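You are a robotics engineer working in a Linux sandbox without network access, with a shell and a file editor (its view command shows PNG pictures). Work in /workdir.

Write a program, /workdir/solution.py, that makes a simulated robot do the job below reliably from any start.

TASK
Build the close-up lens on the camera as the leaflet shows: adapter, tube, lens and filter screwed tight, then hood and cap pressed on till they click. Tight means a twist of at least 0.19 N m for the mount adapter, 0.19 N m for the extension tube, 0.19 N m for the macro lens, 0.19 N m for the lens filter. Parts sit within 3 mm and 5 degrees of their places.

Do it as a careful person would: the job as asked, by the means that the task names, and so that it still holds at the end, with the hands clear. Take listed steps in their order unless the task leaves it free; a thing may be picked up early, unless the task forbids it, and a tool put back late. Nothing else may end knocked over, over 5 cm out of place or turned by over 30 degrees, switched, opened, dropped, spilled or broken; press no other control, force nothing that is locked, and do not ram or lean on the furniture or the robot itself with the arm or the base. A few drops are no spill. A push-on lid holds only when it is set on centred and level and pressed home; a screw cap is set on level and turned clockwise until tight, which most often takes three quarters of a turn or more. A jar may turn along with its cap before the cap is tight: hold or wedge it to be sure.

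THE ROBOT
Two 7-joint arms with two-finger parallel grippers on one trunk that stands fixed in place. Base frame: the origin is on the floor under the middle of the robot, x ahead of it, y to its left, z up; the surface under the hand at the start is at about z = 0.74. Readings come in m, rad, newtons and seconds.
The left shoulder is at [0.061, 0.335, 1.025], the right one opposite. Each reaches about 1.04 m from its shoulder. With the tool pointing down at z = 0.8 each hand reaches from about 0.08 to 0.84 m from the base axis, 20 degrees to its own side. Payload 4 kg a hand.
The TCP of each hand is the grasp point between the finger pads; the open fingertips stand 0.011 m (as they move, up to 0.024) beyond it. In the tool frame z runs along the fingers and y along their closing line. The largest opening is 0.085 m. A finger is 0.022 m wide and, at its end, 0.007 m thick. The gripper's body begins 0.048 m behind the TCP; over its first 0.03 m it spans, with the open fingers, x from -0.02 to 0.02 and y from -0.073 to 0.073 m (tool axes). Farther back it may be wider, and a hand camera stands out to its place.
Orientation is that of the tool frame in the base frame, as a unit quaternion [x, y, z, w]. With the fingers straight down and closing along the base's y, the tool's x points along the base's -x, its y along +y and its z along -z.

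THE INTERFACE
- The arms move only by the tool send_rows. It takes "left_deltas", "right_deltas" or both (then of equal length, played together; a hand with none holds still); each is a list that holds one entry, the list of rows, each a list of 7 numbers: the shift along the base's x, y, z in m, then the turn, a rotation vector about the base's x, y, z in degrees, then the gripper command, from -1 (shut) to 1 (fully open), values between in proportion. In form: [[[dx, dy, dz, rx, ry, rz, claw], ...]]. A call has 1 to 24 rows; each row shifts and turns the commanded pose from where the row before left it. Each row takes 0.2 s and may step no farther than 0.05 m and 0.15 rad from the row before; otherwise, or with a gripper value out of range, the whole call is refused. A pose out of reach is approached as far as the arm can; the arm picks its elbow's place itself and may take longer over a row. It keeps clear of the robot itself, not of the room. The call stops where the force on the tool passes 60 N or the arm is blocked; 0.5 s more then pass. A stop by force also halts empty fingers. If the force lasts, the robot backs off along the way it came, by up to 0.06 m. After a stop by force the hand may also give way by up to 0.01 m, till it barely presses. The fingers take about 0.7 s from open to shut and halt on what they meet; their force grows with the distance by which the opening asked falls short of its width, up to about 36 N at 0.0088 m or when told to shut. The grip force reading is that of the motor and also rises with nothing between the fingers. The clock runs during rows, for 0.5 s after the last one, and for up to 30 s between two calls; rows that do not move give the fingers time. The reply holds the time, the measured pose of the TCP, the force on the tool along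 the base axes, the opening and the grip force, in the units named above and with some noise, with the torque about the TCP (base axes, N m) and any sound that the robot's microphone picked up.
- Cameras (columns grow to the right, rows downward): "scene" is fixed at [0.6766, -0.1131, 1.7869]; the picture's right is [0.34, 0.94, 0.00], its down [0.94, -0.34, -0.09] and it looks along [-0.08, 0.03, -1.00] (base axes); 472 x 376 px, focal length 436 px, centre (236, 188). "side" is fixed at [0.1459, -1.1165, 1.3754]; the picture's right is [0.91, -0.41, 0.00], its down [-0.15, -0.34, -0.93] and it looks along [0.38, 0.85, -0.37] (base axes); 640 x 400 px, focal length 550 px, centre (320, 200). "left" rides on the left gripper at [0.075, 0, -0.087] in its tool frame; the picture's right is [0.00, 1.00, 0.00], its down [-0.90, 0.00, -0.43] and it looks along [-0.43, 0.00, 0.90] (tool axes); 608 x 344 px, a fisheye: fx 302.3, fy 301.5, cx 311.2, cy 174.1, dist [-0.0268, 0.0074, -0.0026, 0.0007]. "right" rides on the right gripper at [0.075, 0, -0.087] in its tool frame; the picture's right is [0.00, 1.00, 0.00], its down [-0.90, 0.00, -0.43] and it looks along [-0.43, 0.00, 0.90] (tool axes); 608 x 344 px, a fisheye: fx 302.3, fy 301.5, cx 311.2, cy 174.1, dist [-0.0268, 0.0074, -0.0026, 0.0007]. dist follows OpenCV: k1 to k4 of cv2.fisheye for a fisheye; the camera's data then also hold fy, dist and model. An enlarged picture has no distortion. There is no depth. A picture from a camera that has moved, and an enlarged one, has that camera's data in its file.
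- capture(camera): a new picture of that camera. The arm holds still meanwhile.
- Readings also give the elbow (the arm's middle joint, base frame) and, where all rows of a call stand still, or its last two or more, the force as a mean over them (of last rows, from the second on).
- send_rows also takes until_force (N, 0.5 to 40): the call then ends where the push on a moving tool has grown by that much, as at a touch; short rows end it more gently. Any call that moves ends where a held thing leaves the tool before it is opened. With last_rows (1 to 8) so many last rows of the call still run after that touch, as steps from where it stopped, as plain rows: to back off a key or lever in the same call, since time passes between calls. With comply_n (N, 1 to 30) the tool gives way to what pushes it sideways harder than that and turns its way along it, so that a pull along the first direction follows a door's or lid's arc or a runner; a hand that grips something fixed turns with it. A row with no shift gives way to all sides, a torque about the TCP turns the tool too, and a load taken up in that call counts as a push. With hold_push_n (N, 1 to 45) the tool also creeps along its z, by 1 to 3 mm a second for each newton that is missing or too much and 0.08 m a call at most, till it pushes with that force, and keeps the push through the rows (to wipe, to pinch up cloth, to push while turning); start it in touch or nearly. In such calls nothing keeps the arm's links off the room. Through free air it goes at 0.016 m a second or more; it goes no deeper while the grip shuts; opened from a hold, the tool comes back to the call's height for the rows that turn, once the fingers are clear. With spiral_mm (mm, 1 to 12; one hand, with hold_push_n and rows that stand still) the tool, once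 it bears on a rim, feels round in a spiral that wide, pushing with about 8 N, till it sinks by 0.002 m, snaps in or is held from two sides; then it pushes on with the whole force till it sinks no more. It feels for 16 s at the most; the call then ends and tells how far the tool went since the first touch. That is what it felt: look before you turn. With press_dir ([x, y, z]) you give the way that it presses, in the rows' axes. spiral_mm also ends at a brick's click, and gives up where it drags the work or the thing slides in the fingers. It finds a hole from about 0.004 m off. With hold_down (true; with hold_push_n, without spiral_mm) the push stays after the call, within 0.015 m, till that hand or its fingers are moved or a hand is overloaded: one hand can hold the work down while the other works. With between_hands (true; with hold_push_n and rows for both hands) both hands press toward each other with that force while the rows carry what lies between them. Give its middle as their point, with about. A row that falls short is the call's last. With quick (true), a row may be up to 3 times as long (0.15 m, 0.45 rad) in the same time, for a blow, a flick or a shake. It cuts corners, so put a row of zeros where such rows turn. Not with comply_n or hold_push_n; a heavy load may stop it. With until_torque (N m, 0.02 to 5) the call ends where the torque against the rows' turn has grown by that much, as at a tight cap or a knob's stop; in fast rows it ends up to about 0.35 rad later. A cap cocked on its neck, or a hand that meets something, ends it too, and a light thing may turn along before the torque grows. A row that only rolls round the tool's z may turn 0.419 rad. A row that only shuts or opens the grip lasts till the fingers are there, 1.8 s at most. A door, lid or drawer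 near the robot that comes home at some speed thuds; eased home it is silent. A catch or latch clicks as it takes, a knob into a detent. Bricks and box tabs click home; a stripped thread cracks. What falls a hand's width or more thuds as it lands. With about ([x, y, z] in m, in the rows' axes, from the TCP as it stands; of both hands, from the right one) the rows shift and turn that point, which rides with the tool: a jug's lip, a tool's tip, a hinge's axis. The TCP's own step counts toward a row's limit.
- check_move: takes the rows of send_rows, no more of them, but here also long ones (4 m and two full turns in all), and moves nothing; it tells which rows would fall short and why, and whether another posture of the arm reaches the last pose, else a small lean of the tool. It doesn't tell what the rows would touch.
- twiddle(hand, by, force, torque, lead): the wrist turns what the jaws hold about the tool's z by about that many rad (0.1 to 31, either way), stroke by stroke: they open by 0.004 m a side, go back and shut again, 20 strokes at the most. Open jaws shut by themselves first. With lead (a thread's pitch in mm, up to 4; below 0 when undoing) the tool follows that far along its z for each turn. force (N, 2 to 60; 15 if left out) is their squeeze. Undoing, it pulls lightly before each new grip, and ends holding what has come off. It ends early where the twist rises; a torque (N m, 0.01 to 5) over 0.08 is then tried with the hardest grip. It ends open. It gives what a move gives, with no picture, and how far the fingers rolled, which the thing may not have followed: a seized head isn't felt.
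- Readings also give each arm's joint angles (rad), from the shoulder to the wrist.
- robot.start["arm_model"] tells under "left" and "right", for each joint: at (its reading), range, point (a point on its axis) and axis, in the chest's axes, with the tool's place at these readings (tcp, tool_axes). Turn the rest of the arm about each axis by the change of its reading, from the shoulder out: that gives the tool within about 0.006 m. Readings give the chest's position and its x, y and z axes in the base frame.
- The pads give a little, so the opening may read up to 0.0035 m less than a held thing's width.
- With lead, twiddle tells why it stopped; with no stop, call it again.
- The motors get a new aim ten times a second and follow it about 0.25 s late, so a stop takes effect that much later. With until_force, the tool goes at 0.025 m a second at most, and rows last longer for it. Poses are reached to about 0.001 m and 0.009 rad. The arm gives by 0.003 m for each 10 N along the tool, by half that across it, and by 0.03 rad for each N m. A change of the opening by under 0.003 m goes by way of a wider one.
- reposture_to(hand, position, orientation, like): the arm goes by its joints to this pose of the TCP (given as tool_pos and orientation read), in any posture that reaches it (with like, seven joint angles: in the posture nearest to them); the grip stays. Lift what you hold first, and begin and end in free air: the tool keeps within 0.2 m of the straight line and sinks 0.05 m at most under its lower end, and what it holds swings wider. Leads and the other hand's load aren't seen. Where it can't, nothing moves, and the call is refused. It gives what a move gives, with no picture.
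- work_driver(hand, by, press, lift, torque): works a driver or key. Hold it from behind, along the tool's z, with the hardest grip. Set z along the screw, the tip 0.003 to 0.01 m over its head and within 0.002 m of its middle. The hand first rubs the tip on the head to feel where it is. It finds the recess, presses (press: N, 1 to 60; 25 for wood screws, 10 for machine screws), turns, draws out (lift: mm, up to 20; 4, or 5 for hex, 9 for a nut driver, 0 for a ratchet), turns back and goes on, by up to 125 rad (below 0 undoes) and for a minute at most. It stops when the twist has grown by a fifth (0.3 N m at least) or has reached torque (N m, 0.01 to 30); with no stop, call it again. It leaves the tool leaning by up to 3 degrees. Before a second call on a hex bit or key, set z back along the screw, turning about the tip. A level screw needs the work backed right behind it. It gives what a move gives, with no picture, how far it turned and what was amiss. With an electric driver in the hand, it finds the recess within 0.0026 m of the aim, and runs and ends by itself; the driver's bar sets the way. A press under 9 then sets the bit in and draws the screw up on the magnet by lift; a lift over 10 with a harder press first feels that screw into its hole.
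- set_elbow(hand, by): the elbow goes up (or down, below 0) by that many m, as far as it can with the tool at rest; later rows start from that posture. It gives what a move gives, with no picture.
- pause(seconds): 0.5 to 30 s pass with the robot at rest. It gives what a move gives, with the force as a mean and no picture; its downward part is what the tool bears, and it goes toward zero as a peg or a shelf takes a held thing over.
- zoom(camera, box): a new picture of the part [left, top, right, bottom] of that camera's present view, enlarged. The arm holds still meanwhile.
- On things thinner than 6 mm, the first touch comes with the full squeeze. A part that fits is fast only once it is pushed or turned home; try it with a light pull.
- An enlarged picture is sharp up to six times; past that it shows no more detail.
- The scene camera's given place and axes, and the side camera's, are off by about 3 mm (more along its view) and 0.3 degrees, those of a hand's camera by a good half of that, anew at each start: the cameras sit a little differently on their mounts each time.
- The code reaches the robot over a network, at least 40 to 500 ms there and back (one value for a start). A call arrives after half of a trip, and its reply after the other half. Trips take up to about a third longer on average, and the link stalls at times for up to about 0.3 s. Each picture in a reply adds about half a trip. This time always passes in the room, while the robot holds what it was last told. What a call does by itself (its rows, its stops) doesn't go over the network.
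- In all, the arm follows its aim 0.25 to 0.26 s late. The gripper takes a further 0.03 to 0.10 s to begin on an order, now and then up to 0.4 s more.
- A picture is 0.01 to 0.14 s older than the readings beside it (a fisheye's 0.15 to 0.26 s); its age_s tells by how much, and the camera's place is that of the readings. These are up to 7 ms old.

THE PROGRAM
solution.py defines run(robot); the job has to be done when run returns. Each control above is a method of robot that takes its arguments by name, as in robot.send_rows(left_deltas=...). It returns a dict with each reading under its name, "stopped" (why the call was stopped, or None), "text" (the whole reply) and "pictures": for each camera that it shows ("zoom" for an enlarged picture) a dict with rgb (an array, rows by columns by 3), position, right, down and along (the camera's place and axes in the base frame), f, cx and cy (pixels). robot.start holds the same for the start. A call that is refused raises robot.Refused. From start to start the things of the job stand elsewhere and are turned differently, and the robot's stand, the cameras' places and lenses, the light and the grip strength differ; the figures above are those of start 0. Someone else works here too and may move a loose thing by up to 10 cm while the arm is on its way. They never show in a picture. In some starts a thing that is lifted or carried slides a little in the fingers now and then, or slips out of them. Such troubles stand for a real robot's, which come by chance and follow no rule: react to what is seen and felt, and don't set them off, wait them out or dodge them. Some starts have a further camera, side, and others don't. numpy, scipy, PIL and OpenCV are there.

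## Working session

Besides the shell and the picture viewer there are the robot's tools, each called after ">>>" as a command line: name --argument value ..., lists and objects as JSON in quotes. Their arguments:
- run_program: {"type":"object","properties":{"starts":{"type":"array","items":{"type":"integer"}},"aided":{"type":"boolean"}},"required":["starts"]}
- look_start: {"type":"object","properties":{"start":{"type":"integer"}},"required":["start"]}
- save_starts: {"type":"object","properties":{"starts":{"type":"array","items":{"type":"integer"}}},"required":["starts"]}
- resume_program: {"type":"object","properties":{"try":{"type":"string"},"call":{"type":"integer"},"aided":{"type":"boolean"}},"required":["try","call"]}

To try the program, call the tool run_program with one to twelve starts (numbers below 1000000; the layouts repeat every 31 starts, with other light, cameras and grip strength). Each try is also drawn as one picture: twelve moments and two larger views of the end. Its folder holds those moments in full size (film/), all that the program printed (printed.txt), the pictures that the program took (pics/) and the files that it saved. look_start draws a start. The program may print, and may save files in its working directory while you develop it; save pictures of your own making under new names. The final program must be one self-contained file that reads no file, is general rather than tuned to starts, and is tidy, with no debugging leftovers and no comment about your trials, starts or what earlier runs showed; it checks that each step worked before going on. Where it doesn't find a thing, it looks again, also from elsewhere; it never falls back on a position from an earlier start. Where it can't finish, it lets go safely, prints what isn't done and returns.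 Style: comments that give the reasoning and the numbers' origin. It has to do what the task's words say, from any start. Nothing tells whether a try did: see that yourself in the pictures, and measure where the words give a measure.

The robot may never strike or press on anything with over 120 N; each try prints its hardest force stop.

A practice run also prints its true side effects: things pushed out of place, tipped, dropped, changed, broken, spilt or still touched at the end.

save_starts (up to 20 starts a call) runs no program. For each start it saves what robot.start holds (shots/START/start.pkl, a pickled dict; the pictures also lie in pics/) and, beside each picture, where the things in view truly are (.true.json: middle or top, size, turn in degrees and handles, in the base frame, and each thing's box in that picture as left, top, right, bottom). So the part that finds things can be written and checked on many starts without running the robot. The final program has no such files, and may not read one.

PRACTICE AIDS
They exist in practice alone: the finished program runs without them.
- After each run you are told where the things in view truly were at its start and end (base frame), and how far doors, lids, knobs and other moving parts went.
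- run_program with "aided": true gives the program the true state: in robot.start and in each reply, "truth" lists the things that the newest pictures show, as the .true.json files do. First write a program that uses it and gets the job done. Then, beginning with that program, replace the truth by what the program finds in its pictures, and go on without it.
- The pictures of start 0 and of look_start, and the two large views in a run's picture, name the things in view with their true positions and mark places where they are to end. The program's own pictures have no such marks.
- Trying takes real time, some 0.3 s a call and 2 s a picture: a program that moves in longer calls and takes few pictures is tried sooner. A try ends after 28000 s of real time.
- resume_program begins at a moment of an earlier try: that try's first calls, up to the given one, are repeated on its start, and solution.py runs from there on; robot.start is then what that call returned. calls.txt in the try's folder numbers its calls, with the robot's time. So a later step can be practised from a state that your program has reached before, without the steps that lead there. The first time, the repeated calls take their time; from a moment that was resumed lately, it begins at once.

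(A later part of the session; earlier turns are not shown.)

```bash
cd /workdir && ls && cat build.py && cat src/00_head.py src/10_parts.py
```

```text
build.py
dev
m.png
pics
runs
shots
show_truth.py
solution.py
src
start0
import glob,sys
src=''.join(open(f).read() for f in sorted(glob.glob('/workdir/src/*.py'))).rstrip()+'\n'
open('/workdir/dev/sol.py','w').write(src)
if len(sys.argv)>1:
    if sys.argv[1]!='final': src+=open('/workdir/dev/%s.py'%sys.argv[1]).read()
    open('/workdir/solution.py','w').write(src)
"""Build the close-up lens: screw on adapter, tube, lens and filter, then click on hood and cap.

All six parts are bodies of revolution, so one model serves throughout: the circles (rims) that a
part shows as edges in a picture. The hand cameras are first calibrated on the camera's mount. Each
part is then found, gripped, measured in the hand, set into the part below, let go, looked at, and
fastened with an upright grip. Whatever goes wrong on the way raises a Setback, after which the
part is looked for again and the work goes on from where it lies.

Lengths are in metres unless multiplied by MM, angles in degrees unless said otherwise.
"""
import itertools

import cv2
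import numpy as np
from scipy.spatial.transform import Rotation

MM = 0.001
UP = np.array([0.0, 0.0, 1.0])
RANDOM = np.random.default_rng(0)


class Setback(Exception):
    """A step did not work out; the job can go on after a new look."""


class Hopeless(Exception):
    """The job cannot be finished."""


# ------------------------------------------------------------------------------------- geometry

def unit(v):
    return v / np.linalg.norm(v, axis=-1, keepdims=True)


def length(v):
    return np.linalg.norm(v, axis=-1)


def angle(a, b):
    return np.degrees(np.arccos(np.clip((a * b).sum(-1), -1, 1)))


def frame(z, towards=(1.0, 0.0, 0.0)):
    """Rows x, y, z of a frame with this z, its x on the side of `towards`."""
    y = unit(np.cross(z, np.add(towards, [3e-7, 2e-7, 1e-7])))
    return np.stack([np.cross(y, z), y, z], -2)


def turn(axis, degrees):
    """Rotation matrices about a unit axis."""
    return Rotation.from_rotvec(np.radians(degrees)[..., None] * np.asarray(axis)).as_matrix()


def swing(a, b):
    """The smallest rotation that takes direction a to direction b."""
    return turn(unit(np.cross(a, b) + [1e-12, 0, 0]), angle(a, b))


def circles(rings, count):
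    """Points and tangents on circles about the z axis, each given as (radius, z)."""
    around = (np.arange(count) + 0.5) * 2 * np.pi / count
    cos, sin = np.tile(np.cos(around), len(rings)), np.tile(np.sin(around), len(rings))
    radius, z = np.repeat(rings, count, 0).T
    return np.c_[radius * cos, radius * sin, z], np.c_[-sin, cos, 0 * cos]


class Pose:
    """Where a part is: its middle, and its axis from spigot to socket."""

    def __init__(self, middle, axis=UP):
        self.middle = np.array(middle, float)
        self.axis = unit(np.array(axis, float))

    @property
    def tilt(self):
        return angle(self.axis, UP)

    def out_of(self, position, rotation):
        """This pose, given in a tool's frame, in the base frame."""
        return Pose(position + rotation @ self.middle, rotation @ self.axis)

    def into(self, position, rotation):
        """This pose, given in the base frame, in a tool's frame."""
        return Pose((self.middle - position) @ rotation, self.axis @ rotation)


# ---------------------------------------------------------------------------------------- parts

SPIGOT = 5 * MM    # the narrower foot of each part, which goes into the part below
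THREAD = 3 * MM    # a part that is set in but not yet screwed stands this much higher


class Part:
    """A body of revolution. Its section and rims are (radius, height over the foot) in mm."""

    CELL = 0.2 * MM

    def __init__(self, name, colour, screwed, section, rims):
        self.name, self.colour, self.screwed = name, colour, screwed
        section = np.array(section, float) * MM
        self.radius, self.height = section.max(0)
        self.rims = np.array(rims, float) * MM - [0, self.height / 2]
        # The section as a bitmap, shrunk by 0.6 mm so that a rim does not hide itself.
        solid = np.zeros((int(self.height / self.CELL) + 4, int(self.radius / self.CELL) + 4), np.uint8)
        cv2.fillPoly(solid, [np.round(section / self.CELL + [0, 1]).astype(np.int32)], 1)
        self.solid = cv2.erode(solid, np.ones((7, 7), np.uint8))

    def skin(self, pose, step=4 * MM):
        """Points on the cylinder that encloses the part."""
        half = self.height / 2
        flank = [(self.radius, z) for z in np.linspace(-half, half, int(self.height / step) + 2)]
        ends = [(r, z) for r in np.arange(0, self.radius, step) for z in (-half, half)]
        points, _ = circles(flank + ends, int(2 * np.pi * self.radius / step))
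        return pose.middle + points @ frame(pose.axis)

    def drop(self, axis):
        """How far the lowest point lies under the middle, for any direction of the axis."""
        cos = np.asarray(axis)[..., 2:]
        return (self.rims[:, 0] * np.sqrt(np.maximum(1 - cos ** 2, 0)) - self.rims[:, 1] * cos).max(-1)

    def edges(self, pose, eye, count=48):
        """Points and tangents of the rims and flanks that show from `eye`."""
        axes = frame(pose.axis, eye - pose.middle)
        eye = axes @ (eye - pose.middle)
        points, tangents = circles(self.rims, count)
        steps = np.arange(1.2 * MM, np.hypot(2 * self.radius, self.height), 1.2 * MM)
        ray = points[:, None] + steps[:, None] * unit(eye - points)[:, None]
        row = np.clip((ray[..., 2] + self.height / 2) / self.CELL + 1.5, 0, self.solid.shape[0] - 1)
        column = np.minimum(length(ray[..., :2]) / self.CELL + 0.5, self.solid.shape[1] - 1)
        free = ~self.solid[row.astype(int), column.astype(int)].any(1)
        points, tangents = points[free], tangents[free]
        if eye[0] > 1.2 * self.radius:
            radius = self.radius + 0.2 * MM    # knurls stand out by this much
            step = 2 * np.pi * radius / count * length(eye) / eye[0]
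            x = radius ** 2 / eye[0]
            flanks = [(x, side * np.sqrt(radius ** 2 - x ** 2), z - self.height / 2) for side in (-1, 1)
                      for z in np.arange(SPIGOT + step / 2, self.height - step / 4, step)]
            points = np.r_[points, np.reshape(flanks, (-1, 3))]
            tangents = np.r_[tangents, np.tile(UP, (len(flanks), 1))]
        return pose.middle + points @ axes, tangents @ axes


def ring_section(bore, spigot, radius, height, socket):
    """Section of a ring with a spigot below and a 6 mm deep socket above."""
    return [(bore, 0), (spigot - 1, 0), (spigot, 1), (spigot, 5), (radius, 5), (radius, height),
            (socket, height), (socket, height - 6), (bore, height - 6)]


# The sizes were measured in close pictures of the parts from several sides, to about 0.1 mm.
ADAPTER = Part("mount adapter", "silver", True, ring_section(20.8, 23.1, 28, 19, 21.6),
               [(21, 0), (23.1, 0.9), (27.9, 5.4), (27.45, 19), (21.9, 19), (20.8, 12.7)])
TUBE = Part("extension tube", "black", True, ring_section(18.8, 21, 25, 33, 21.6),
            [(18.8, 0), (21.1, 0.9), (24.9, 5.4), (24.9, 32.4), (21.6, 32.1), (18.8, 26.8),
             (25.1, 22.9), (25.1, 29.1)])    # the last two bound its blue band
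LENS = Part("macro lens", "black", True,
            [(0, 1.5), (18.8, 1.5)] + ring_section(18.8, 21, 27, 63, 23.7) + [(18.8, 55), (0, 55)],
            [(18.8, 0.6), (21.1, 1.5), (26.95, 6.2), (26.9, 62.3), (24, 62.8), (18.7, 56.7),
             (27.3, 7.8), (27.35, 13.2), (27.2, 55.85), (27.2, 58.5)])    # and its two bright bands
FILTER = Part("lens filter", "gold", True,
              [(0, 2), (20.75, 2)] + ring_section(20.75, 23.1, 26, 13, 23.7) + [(20.75, 5), (0, 5)],
              [(20.7, 0), (23, 1), (25.95, 4.9), (25.45, 13), (24, 12.8), (20.75, 6.7)])
HOOD = Part("lens hood", "black", False, ring_section(20.75, 23.1, 27, 31, 24.5),
            [(20.8, 0.3), (23.1, 1.2), (26.9, 5.8), (26.85, 30.75), (24.55, 30.25), (20.75, 25)])
CAP = Part("hood cap", "red", False,
           [(0, 0), (23, 0), (24.1, 1), (24.1, 5), (28, 5), (28, 13), (26, 14), (0, 14)],
           [(24.05, 0.8), (27.75, 4.8), (27.7, 12.85), (20, 13.7)])
MOUNT = Part("camera's mount", "silver", False, [(23.2, 0), (29, 0), (29, 2), (24, 2), (23.2, 1.2)],
             [(28.95, 2), (24.15, 2)])
PARTS = [ADAPTER, TUBE, LENS, FILTER, HOOD, CAP]    # in the leaflet's order


# -------------------------------------------------------------------------------------- gripper

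def fingertip(opening):
    """How far the fingertips stand beyond the TCP: 11 mm when open, 24 mm when shut, and between
    these they swing on links of 57 mm."""
    return np.sqrt((57 * MM) ** 2 - (opening / 2 - 6.2 * MM) ** 2) - 33 * MM


def gripper_blocks(opening):
    """The gripper as blocks of eight corners in the tool frame, the fingers' blocks first.

    Sizes are from the robot's description and from pictures of one hand taken by the other.
    Each solid is a run of sections (z, x from, x to, y from, y to) in mm."""
    inner, tip = opening / 2 / MM, fingertip(opening) / MM
    finger = np.array([(tip, -11, 11, inner, inner + 7), (tip - 7, -11, 11, inner, inner + 14),
                       (tip - 36, -11, 11, inner, inner + 17), (tip - 46, -17, 17, inner - 8, inner + 34),
                       (-85, -17, 17, 0, 70)])
    solids = [finger, finger * [1, 1, 1, -1, -1],
              [(-48, -20, 20, -40, 40), (-73, -36, 36, -36, 36), (-200, -36, 36, -36, 36),
               (-310, -50, 50, -50, 50)],
              [(-83, -55, -30, -30, 30), (-119, -55, -30, -30, 30)],
              [(-86, 36, 98, -15, 15), (-116, 36, 98, -15, 15), (-142, 36, 79, -52, 52), (-166, 36, 79, -52, 52)]]
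    return MM * np.array([[[(x0, y0, z), (x1, y0, z), (x1, y1, z), (x0, y1, z)] for z, x0, x1, y0, y1 in pair]
                          for solid in solids for pair in zip(solid, solid[1:])])


def gripper_skin(opening):
    """Points on the gripper's sides, 5 mm apart at the pads and wider apart farther back."""
    points = []
    for front, back in gripper_blocks(opening):
        step = 5 * MM + max(-front[0, 2], 0) / 6
        for corners in np.linspace(front, back, int((front[0, 2] - back[0, 2]) / step) + 2):
            for a, b in zip(corners, np.roll(corners, 1, 0)):
                points.extend(np.linspace(a, b, int(length(b - a) / step) + 1, endpoint=False))
    return np.array(points)
```

```bash
cd /workdir && cat src/20_vision.py src/30_site.py
```

```text
# ------------------------------------------------------------------------------------- pictures

FAINT = 0.014    # an edge whose brightness changes by this share per pixel counts half


def outline_weights(points, tangents, eye):
    """Weights (mean 1) under which rims that fall together in a view count once, and all directions
    about alike. Without them any straight edge would pass for a ring seen from its side."""
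    rays = unit(points - eye)
    normals = unit(np.cross(rays, tangents))
    distance = length(points - eye).mean()
    parallel = (normals @ normals.T) ** 2
    together = ((np.abs(normals @ rays.T) < 0.8 * MM / distance) & (parallel > 0.8)
                & (rays @ rays.T > np.cos(6 * MM / distance)))
    weights = 1 / together.sum(1)
    weights /= np.square(np.square(parallel)) @ weights + 0.1 * weights.sum()
    return weights / weights.mean()


class Picture:
    """A picture without distortion, and a mask of the pixels that must not be used."""

    def __init__(self, shot, correction=0.0):
        self.rgb = np.asarray(shot["rgb"], np.float32)
        self.smooth = cv2.GaussianBlur(self.rgb, (0, 0), 0.9)
        self.eye = np.array(shot["position"], float) + correction
        lens = np.array([[shot["f"], 0, shot["cx"]], [0, shot["f"], shot["cy"]], [0, 0, 1]])
        self.matrix = lens @ np.array([shot["right"], shot["down"], shot["along"]], float)
        self.usable = np.zeros(self.rgb.shape[:2], np.uint8)
        self.usable[3:-3, 3:-3] = 1

    def project(self, points):
        q = (points - self.eye) @ self.matrix.T
        return q[..., :2] / np.maximum(q[..., 2:], 1e-3)

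    def shows(self, point):
        pixel = self.project(point)
        return (pixel > 0).all() and (pixel < self.usable.shape[::-1]).all()

    def on_level(self, pixels, z):
        """The points at height z that show at these pixels."""
        rays = np.c_[pixels, np.ones(len(pixels))] @ np.linalg.inv(self.matrix).T
        return self.eye + rays * (z - self.eye[2]) / rays[:, 2:]

    def hide(self, points):
        """Mask what a convex thing with these points covers."""
        hull = cv2.convexHull(self.project(points).astype(np.int32))
        cv2.fillConvexPoly(self.usable, hull, 0)
        cv2.polylines(self.usable, [hull], True, 0, 7)

    @staticmethod
    def sample(image, pixels):
        values = cv2.remap(image, pixels.reshape(len(pixels), -1, 2).astype(np.float32), None, cv2.INTER_LINEAR)
        return values.reshape(pixels.shape[:-1] + image.shape[2:])

    def crossings(self, points, tangents, reach):
        """Look for edges on a line across each usable point of a model's outline.

        Returns the points, the directions in space in which a shift shows, and for the eight best
        edges on each line the shift (m) that would bring the point there and a strength (0 to 1)."""
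        pixels = self.project(points)
        keep = self.sample(self.usable, pixels[:, None])[:, 0] > 0
        keep &= np.abs((unit(points - self.eye) * tangents).sum(1)) < 0.95
        if keep.sum() < 8:
            return None
        weights = outline_weights(points, tangents, self.eye)[keep]
        points, tangents, pixels = points[keep], tangents[keep], pixels[keep]
        normals = unit(np.cross(points - self.eye, tangents))
        along = unit(self.project(points + 0.1 * MM * tangents) - pixels)
        across = np.c_[-along[:, 1], along[:, 0]]
        scale = ((self.project(points + 0.1 * MM * normals) - pixels) * across).sum(1) / (0.1 * MM)
        typical = np.median(np.abs(scale))
        steps = np.arange(-int(reach * typical) - 6, int(reach * typical) + 7)
        width = max(1.0, 0.35 * MM * typical)
        strip = self.sample(self.smooth, pixels[:, None, None] + steps[:, None, None] * across[:, None, None]
                            + width * np.arange(-2, 3)[:, None] * along[:, None, None])
        line = strip.mean(2)
        change = length(line[:, 2:] - line[:, :-2]) / 2
        # An edge that runs askew also changes along the outline; that share does not count.
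        askew = length(strip[:, 1:-1, 3:].mean(2) - strip[:, 1:-1, :2].mean(2)) / (3 * width)
        contrast = (np.maximum(change - askew, 0) / np.sqrt(3) / (line[:, 1:-1].mean(2) + 40))[:, 1:-1]
        before, here, after = change[:, :-2], change[:, 1:-1], change[:, 2:]
        strength = ((here > before) & (here >= after)) * contrast ** 2 / (contrast ** 2 + FAINT ** 2)
        peak = steps[2:-2] + 0.5 * (before - after) / np.minimum(before - 2 * here + after, -1e-6)
        best = np.argsort(-strength, 1)[:, :8]
        return (points, normals, weights, np.take_along_axis(peak, best, 1) / scale[:, None],
                np.take_along_axis(strength, best, 1) * weights[:, None])


def fit(part, guess, pictures, shift=3 * MM, tilt=6.0, blur=0.3 * MM, count=48):
    """Fit a part's rims to the pictures' edges, near a guess that is good to about shift and tilt.

    Returns the pose and its quality: the share of the outline that lies within blur of an edge."""
    spread = np.r_[np.broadcast_to(shift, 3), np.radians([tilt, tilt])]
    sides = frame(guess.axis)[:2]
    state, pose, quality = np.zeros(5), guess, 0.0
    pictures = [picture for picture in pictures if picture.shows(guess.middle)]
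    for wide in (1.0, 0.35):
        reach = wide * (2 * spread[:3].max() + spread[3] * part.radius) + 3 * blur
        found = [picture.crossings(*part.edges(pose, picture.eye, count), reach) for picture in pictures]
        if not any(found):
            return guess, 0.0
        points, normals, weights, shifts, strengths = map(np.concatenate, zip(*filter(None, found)))
        lever = np.c_[normals, np.cross(points - pose.middle, normals) @ sides.T]
        rows = np.arange(len(points))

        # Rims lie close together, so plain descent can lock on the wrong one. A population of
        # poses is narrowed down first, on ever sharper tables of the edges along each line.
        best, scatter = np.zeros((1, 5)), np.diag((wide * spread) ** 2)
        for soft in np.geomspace(max(reach / 8, blur), max(reach / 24, blur), 3):
            grid = np.arange(-reach, reach, soft / 2)
            table = (strengths[:, None] * np.exp(-0.5 * ((grid[:, None] - shifts[:, None]) / soft) ** 2)).max(2)
            table -= 0.5 * table.mean(1, keepdims=True)
            table[:, [0, -1]] = 0
            for _ in range(3):
                noise = RANDOM.standard_normal((300, 5)) @ np.linalg.cholesky(scatter).T
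                tried = np.r_[best, best[RANDOM.integers(len(best), size=300)] + noise]
                at = np.clip((tried @ lever.T + reach) / (soft / 2) + 0.5, 0, len(grid) - 1).astype(int)
                score = table[rows, at].mean(1) - 0.01 * (((state + tried) / spread) ** 2).sum(1)
                best = tried[np.argsort(-score)[:20]]
                scatter = 0.6 * np.cov(best.T) + np.diag((0.04 * wide * spread) ** 2)

        # Least squares on the nearest edges then gives the last tenths of a millimetre.
        step = best[0]
        for _ in range(6):
            errors = shifts - (lever @ step)[:, None]
            match = strengths * np.exp(-0.5 * (errors / blur) ** 2)
            weight = match.max(1) / blur ** 2 / len(points)
            pull = lever.T @ (weight * errors[rows, match.argmax(1)]) - 0.002 * (state + step) / spread ** 2
            step = step + np.linalg.solve((lever.T * weight) @ lever + np.diag(0.002 / spread ** 2), pull)
        state = state + step
        pose = Pose(guess.middle + state[:3], Rotation.from_rotvec(state[3:] @ sides).apply(guess.axis))
        quality = match.max(1).sum() / max(weights.sum(), 2.5 * count)
    return pose, quality


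# ------------------------------------------------------------------------------------ workplace

TABLE = 0.74                  # from the task
BOARD = TABLE + 11 * MM       # this and the sizes below were measured in pictures from two sides
MOUNT_TOP = BOARD + 45 * MM
MOUNT_ON_BOARD = np.array([-4 * MM, 0.0])
OVER_LOOSE_PARTS = BOARD + 75 * MM    # clears a standing lens, wherever someone may have put it

# What stands fast on the board, in mm from its middle: x from, x to, y from, y to, height over the table.
BOARD_BLOCKS = [(-120, 120, -300, 300, 11),    # the board
                (-54, 54, -62, 86, 22),        # the camera's cradle
                (-35, 41, -50, 75, 51),        # its body
                (41, 55, -38, 68, 47),         # its prism and dials
                (-35, 28, 55, 75, 60)]         # its grip
HANDLES = [(-45, 45, -291.5, -284.5, 42), (-45, 45, 284.5, 291.5, 42)]
RESTING_LEVELS = TABLE + MM * np.array([0, 11, 51])    # table, board, camera
LEAFLET_FOOT, LEAFLET_SLOPE = 180 * MM, 1.4    # it leans back from behind the board
SIDE_CLUTTER, CLUTTER_HEIGHT = 430 * MM, 120 * MM    # other things lie beyond the board's ends


class HeightMap:
    """The height of whatever stands on the table, on a grid of 1 mm."""

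    CORNER, SHAPE = np.array([0.15, -0.8]), (950, 1600)
    MARGINS = np.array([1, 2.5, 5, 10]) * MM

    def __init__(self, heights):
        self.heights, self.widened = heights, {}

    @classmethod
    def cells(cls, points):
        cells = np.clip((points[..., :2] - cls.CORNER) / MM + 0.5, 0, np.subtract(cls.SHAPE, 1)).astype(int)
        return cells[..., 0], cells[..., 1]

    def gap(self, points, margin):
        """The least height of the points (last axis but one) over all that is within margin."""
        if margin not in self.widened:
            disc = cv2.getStructuringElement(cv2.MORPH_ELLIPSE, (2 * int(margin / MM + 0.5) + 1,) * 2)
            self.widened[margin] = cv2.dilate(self.heights, disc)
        return (points[..., 2] - self.widened[margin][self.cells(points)]).min(-1)

    def room(self, points):
        """The widest margin that the points keep; downward, 1 mm and a third of it will do."""
        return np.max([margin * (self.gap(points, margin) > MM + margin / 3) for margin in self.MARGINS], 0)


class Site:
    """What is known of the workplace: the board, the parts fastened so far and the loose ones."""

    def __init__(self, middle, heading):
        self.place_board(middle, heading)
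        self.built = []
        self.loose = {}

    def place_board(self, middle, heading):
        self.axes = turn(UP, heading)[:2, :2]
        self.centre = middle + self.axes @ MOUNT_ON_BOARD    # the axis of the mount and of the stack

    def on_board(self, xy):
        return (xy - self.centre) @ self.axes + MOUNT_ON_BOARD

    def from_board(self, xy):
        return (np.asarray(xy) - MOUNT_ON_BOARD) @ self.axes.T + self.centre

    def home(self, part, raised=0.0):
        """The pose of the mount, or of a part once it is fastened."""
        stack = PARTS[:PARTS.index(part) + 1] if part in PARTS else []
        top = MOUNT_TOP + sum(p.height - SPIGOT for p in stack)
        return Pose([*self.centre, top - part.height / 2 + raised])

    @property
    def top_part(self):
        return self.built[-1] if self.built else MOUNT

    def handle_rods(self):
        """The corners of the bar and the two posts of each handle."""
        for x0, x1, y0, y1, top in HANDLES:
            for xs, zs in (((x0, x1), (top - 7, top)), ((x0, x0 + 7), (11, top)), ((x1 - 7, x1), (11, top))):
                corners = MM * np.array(list(itertools.product(xs, (y0, y1), zs)))
                yield np.c_[self.from_board(corners[:, :2]), TABLE + corners[:, 2]]

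    def under_handle(self, part, pose):
        x, y = self.on_board(part.skin(pose)[:, :2]).T / MM
        return pose.middle[2] < TABLE + 34 * MM and any(
            ((x > x0) & (x < x1) & (y > y0) & (y < y1)).any() for x0, x1, y0, y1, _ in HANDLES)

    def height_map(self, without=(), stack=None, certain=False):
        """The heights of everything but the parts in `without`, with the stack built up to `stack`.

        With `certain`, only what no part can be inside of: no handles, no guesses about the surroundings."""
        x = HeightMap.CORNER[0] + MM * np.arange(HeightMap.SHAPE[0])[:, None]
        y = HeightMap.CORNER[1] + MM * np.arange(HeightMap.SHAPE[1])
        middle = self.from_board([0, 0])
        surroundings = np.maximum(np.clip((x - middle[0] - LEAFLET_FOOT) * LEAFLET_SLOPE, 0, 0.27),
                                  (np.abs(y - middle[1]) > SIDE_CLUTTER) * CLUTTER_HEIGHT)
        heights = (TABLE + surroundings * (not certain)).astype(np.float32)
        for x0, x1, y0, y1, height in BOARD_BLOCKS + ([] if certain else HANDLES):
            corners = self.from_board(MM * np.array([(x0, y0), (x1, y0), (x1, y1), (x0, y1)]))
            cv2.fillConvexPoly(heights, np.column_stack(HeightMap.cells(corners)[::-1]).astype(np.int32),
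                               TABLE + height * MM)
        stack = stack or self.top_part
        things = [(p, self.home(p)) for p in ([MOUNT] + PARTS)[:([MOUNT] + PARTS).index(stack) + 1]]
        for part, pose in things + [item for item in self.loose.items() if item[0] not in without]:
            skin = part.skin(pose, 0.7 * MM)
            np.maximum.at(heights, HeightMap.cells(skin), skin[:, 2])
        return HeightMap(heights)


def find_board(picture):
    """The middle and heading of the board, the one big green thing, or None."""
    white = np.percentile(picture.smooth.reshape(-1, 3), 85, axis=0)
    colour = picture.smooth / white + 0.03
    green = (colour[..., 1] > 1.08 * colour[..., 0]) & (colour[..., 1] > 0.98 * colour[..., 2])
    green = cv2.morphologyEx(green.astype(np.uint8), cv2.MORPH_OPEN, np.ones((5, 5), np.uint8))
    outlines, _ = cv2.findContours(green, cv2.RETR_EXTERNAL, cv2.CHAIN_APPROX_NONE)
    for outline in outlines:
        points = picture.on_level(outline[:, 0], BOARD)[:, :2]
        middle, sides, heading = cv2.minAreaRect(points.astype(np.float32))
        if np.abs(np.sort(sides) - [0.24, 0.6]).max() < 0.03:
            return np.array(middle), (heading + 90 * (sides[0] > sides[1]) + 90) % 180 - 90
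    return None
```

```bash
cd /workdir && cat src/40_search.py; ls dev
```

```text
# --------------------------------------------------------------------------------------- search

def search_axes():
    """Directions for a part's axis, about 12 degrees apart, with upright and lying among them."""
    axes = []
    for tilt in np.radians(np.linspace(0, 180, 15)):
        around = np.linspace(0, 2 * np.pi, max(1, 4 * round(8 * np.sin(tilt))), endpoint=False)
        axes += [(np.sin(tilt) * np.cos(a), np.sin(tilt) * np.sin(a), np.cos(tilt)) for a in around]
    return np.array(axes)


class PlanView:
    """A picture's edges, seen from straight above on a grid of 2 mm and sorted by direction."""

    LEVEL, STEP, TILE, BORDER = BOARD + 15 * MM, 2 * MM, 24, 70

    def __init__(self, picture, corner, shape):
        self.eye = picture.eye
        self.corner = corner - self.BORDER * self.STEP
        size = tuple(2 * (n + 2 * self.BORDER) for n in shape[::-1])
        warp = picture.matrix @ np.c_[[0, MM, 0], [MM, 0, 0], [*self.corner, self.LEVEL] - self.eye]
        rgb, usable = (cv2.warpPerspective(image, warp, size, flags=cv2.INTER_LINEAR | cv2.WARP_INVERSE_MAP)
                       for image in (picture.smooth, picture.usable))
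        usable = cv2.erode(usable, np.ones((5, 5), np.uint8))
        self.usable = cv2.blur(usable[::2, ::2].astype(np.float32), (25, 25))

        dx, dy = (cv2.Sobel(rgb, cv2.CV_32F, *order, scale=1 / 8) for order in ((0, 1), (1, 0)))
        xx, yy, xy = (cv2.transform(a * b, np.ones((1, 3)) / 3) for a, b in ((dx, dx), (dy, dy), (dx, dy)))
        change, normal = np.sqrt(xx + yy), 0.5 * np.arctan2(2 * xy, xx - yy)
        row, column = np.indices(change.shape, np.float32)
        crest = usable > 0
        for side in (-1, 1):
            crest &= change >= cv2.remap(change, column + side * np.sin(normal), row + side * np.cos(normal),
                                         cv2.INTER_LINEAR)
        contrast = change / (cv2.transform(rgb, np.ones((1, 3)) / 3) + 40)
        strength = crest * contrast ** 2 / (contrast ** 2 + FAINT ** 2)
        edges = []
        for direction in np.arange(8, dtype=np.float32) * np.pi / 8:
            near = cv2.dilate(strength * np.maximum(np.cos(2 * (normal - direction)), 0) ** 2, np.ones((3, 3)))
            edges.append(cv2.GaussianBlur(near, (0, 0), 0.8)[::2, ::2])
        edges = np.array(edges)
        clutter = np.array([cv2.blur(e, (7, 7)) for e in edges])

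        # Colours are judged against the white table. The board has red/green = 0.86 and
        # green/blue = 1.04; the cap reaches red/green = 2.4 and the filter green/blue = 1.7.
        white = np.percentile(picture.smooth[picture.usable > 0][::7], 85, axis=0)
        r, g, b = np.moveaxis(rgb[::2, ::2] / white + 0.03, 2, 0)
        red, gold = (r > 1.45 * g) & (g < 1.3 * b), (g > 1.25 * b) & (r > 1.3 * b)
        masks = {"red": red, "gold": gold, "black": (r + g + b < 1.3) & ~red & ~gold,
                 "silver": (r + g + b > 0.9) & (edges.max(0) > 0.25) & ~red & ~gold}
        self.windows, self.coloured = {}, {}
        for colour, mask in masks.items():
            mask = mask.astype(np.float32) * usable[::2, ::2]
            self.coloured[colour] = cv2.blur(mask, (31, 31))
            weighted = edges * (0.4 + 0.6 * cv2.dilate(mask, np.ones((3, 3)))) - 0.5 * clutter
            self.windows[colour] = np.lib.stride_tricks.sliding_window_view(
                (100 * weighted).astype(np.int8), (self.TILE, self.TILE), (1, 2))

    def flatten(self, points):
        """Where on the grid these points show."""
        along = (self.LEVEL - self.eye[2]) / (points[..., 2:] - self.eye[2])
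        return (self.eye[:2] + (points[..., :2] - self.eye[:2]) * along - self.corner) / self.STEP

    def tile(self, layer, middle):
        """The piece of a layer that lies behind the tile around this point."""
        row, column = np.clip(np.round(self.flatten(middle)).astype(int) - self.TILE // 2,
                              0, np.subtract(layer.shape, self.TILE))
        return layer[row:row + self.TILE, column:column + self.TILE]

    def match(self, colour, outlines, middles, axes):
        """How well each axis (first index) fits the edges at each place of the tile around middles."""
        towards = unit(self.eye - middles)
        strokes = outlines[np.round(angle(axes, towards) / 5).astype(int)].reshape(len(axes), -1, 3)
        ends = self.flatten(middles[:, None] + strokes @ frame(axes, towards))
        at, run = ends[:, 0::2], ends[:, 1::2] - ends[:, 0::2]
        direction = np.round(np.arctan2(run[..., 0], -run[..., 1]) * 8 / np.pi).astype(int) % 8
        windows = self.windows[colour]
        at = np.clip(np.round(at).astype(int) - self.TILE // 2, 0, np.subtract(windows.shape[1:3], 1))
        return windows[direction, at[..., 0], at[..., 1]].sum(1, dtype=np.int16) / np.float32(100 * at.shape[1])


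def search_outlines(part, count=56):
    """For every 5 degrees between axis and line of sight: short strokes along what shows of a part."""
    outlines = []
    for view in np.radians(np.arange(0, 181, 5)):
        sight = np.array([np.sin(view), 0, np.cos(view)])
        points, tangents = part.edges(Pose([0, 0, 0]), 0.45 * sight)
        share = np.cumsum(outline_weights(points, tangents, 0.45 * sight))
        chosen = np.searchsorted(share, (np.arange(count) + 0.5) / count * share[-1])
        outlines.append(np.stack([points[chosen], points[chosen] + MM * tangents[chosen]], 1))
    return np.array(outlines)


def guesses(ground, part, views, low, tiles, levels):
    """Rough poses of a part, the best first.

    Its outline, in every attitude and resting on each level that is near, is slid over all views
    at once. A flat picture of a part, as on the leaflet, cannot fit more than one of them."""
    axes, outlines = search_axes(), search_outlines(part)
    drops, found = part.drop(axes), []
    for tile in itertools.product(*map(range, tiles)):
        xy = low + (np.array(tile) + 0.5) * PlanView.TILE * PlanView.STEP
        row, column = HeightMap.cells(xy)
        near = ground.heights[max(row - 50, 0):row + 50, max(column - 50, 0):column + 50]
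        for level in levels or [z for z in RESTING_LEVELS if (np.abs(near - z) < 0.1 * MM).sum() > 200]:
            typical = np.array([*xy, level + 20 * MM])
            seeing = [view for view in views if view.tile(view.usable, typical).max() > 0.6]
            if not any(view.tile(view.coloured[part.colour], typical).max() > 0.07 for view in seeing):
                continue
            weight = 0.4 + sum(view.tile(view.usable, typical) for view in seeing)
            middles = np.c_[np.tile(xy, (len(axes), 1)), level + drops]
            # A quarter of the outline is enough to sort out most attitudes.
            rough = sum(view.match(part.colour, outlines[:, ::4], middles, axes) for view in seeing) / weight
            order = np.argsort(-rough.max((1, 2)))
            for sense in (1, -1):    # a ring looks much the same either way up, so both are kept
                few = order[sense * axes[order, 2] > -0.01][:16]
                score = sum(view.match(part.colour, outlines, middles[few], axes[few]) for view in seeing) / weight
                k, *at = np.unravel_index(score.argmax(), score.shape)
                shift = (np.array(at) - PlanView.TILE // 2) * PlanView.STEP
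                found.append((score.max(), Pose(middles[few[k]] + [*shift, 0], axes[few[k]])))
    found.sort(key=lambda guess: -guess[0])
    return [pose for score, pose in found if score > 0.45 * found[0][0]]


def overlap(part, pose, other, other_pose):
    """Whether two parts would reach more than 5 mm into each other."""
    points = part.skin(pose) - other_pose.middle
    along = points @ other_pose.axis
    inside = np.minimum(other.radius - np.sqrt(np.maximum(length(points) ** 2 - along ** 2, 0)),
                        other.height / 2 - np.abs(along))
    return inside.max() > 5 * MM or length(pose.middle - other_pose.middle) < 12 * MM


def settle(part, starts, pictures, blur):
    """The best (pose, quality) from some starts at one place, and from the poses that look like it."""
    def best_from(poses):
        R=[fit(part, pose, pictures, 4 * MM, 9.0, blur, count=32) for pose in poses]
        DBG.extend((part,g,*r) for g,r in zip(poses,R))
        return max(R, key=lambda r: r[1])

    pose, quality = best_from(starts)
    if quality < 0.25:
        return pose, quality
    likes = [pose, Pose(pose.middle + SPIGOT * pose.axis, -pose.axis)]
    if abs(pose.axis[2]) > 0.8:
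        level = RESTING_LEVELS[np.abs(RESTING_LEVELS + part.height / 2 - pose.middle[2]).argmin()]
        likes += [Pose([*pose.middle[:2], level + part.height / 2], sense * UP) for sense in (1, -1)]
    return max((pose, quality), best_from(likes), key=lambda r: r[1])


def search(site, parts, pictures, low, high, blur, levels=(), ruled_out=()):
    """Find parts between the corners low and high. Returns {part: (pose, quality)} of those found."""
    for picture in pictures:
        for rod in site.handle_rods():
            picture.hide(rod)
    tiles = np.ceil((high - low) / (PlanView.TILE * PlanView.STEP)).astype(int)
    views = [PlanView(picture, low, tiles * PlanView.TILE) for picture in pictures]
    fixed = site.height_map(without=PARTS, certain=True)
    found = {}
    # The easy colours go first, and what they take is not offered to the others again.
    for colour in ("red", "gold", "black", "silver"):
        choices = []
        for part in (part for part in parts if part.colour == colour):
            places = []
            for guess in guesses(fixed, part, views, low, tiles, levels):
                if (fixed.gap(part.skin(guess), 0) < -12 * MM
                        or any(overlap(part, guess, other, pose) for other, (pose, _) in found.items())
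                        or any(other is part and length(guess.middle - at) < 15 * MM for other, at in ruled_out)):
                    continue
                same = [place for place in places if length(guess.middle - place[0].middle) < 20 * MM]
                if same:
                    same[0].append(guess)
                elif len(places) < 4:
                    places.append([guess])
            results = [settle(part, place[:4], pictures, blur) for place in places]
            choices.append([(part, None, 0.0)] + [(part, pose, quality) for pose, quality in results
                                                  if quality > 0.3 and fixed.gap(part.skin(pose), 0) > -8 * MM])
        for choice in sorted(itertools.product(*choices), key=lambda choice: -sum(c[2] for c in choice)):
            placed = [(part, pose) for part, pose, _ in choice if pose]
            if not any(overlap(*a, *b) for a, b in itertools.combinations(placed, 2)):
                found.update((part, (pose, quality)) for part, pose, quality in choice if pose)
                break
    return found
DBG=[]

ba.pkl
ba.py
ba2.py
base0.py
data.py
dv.py
eng0.py
exp_011.py
exp_012.py
layouts.py
mont.py
sol.py
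t1.py
t2.py
t3.py
util.py
vis1.py
```

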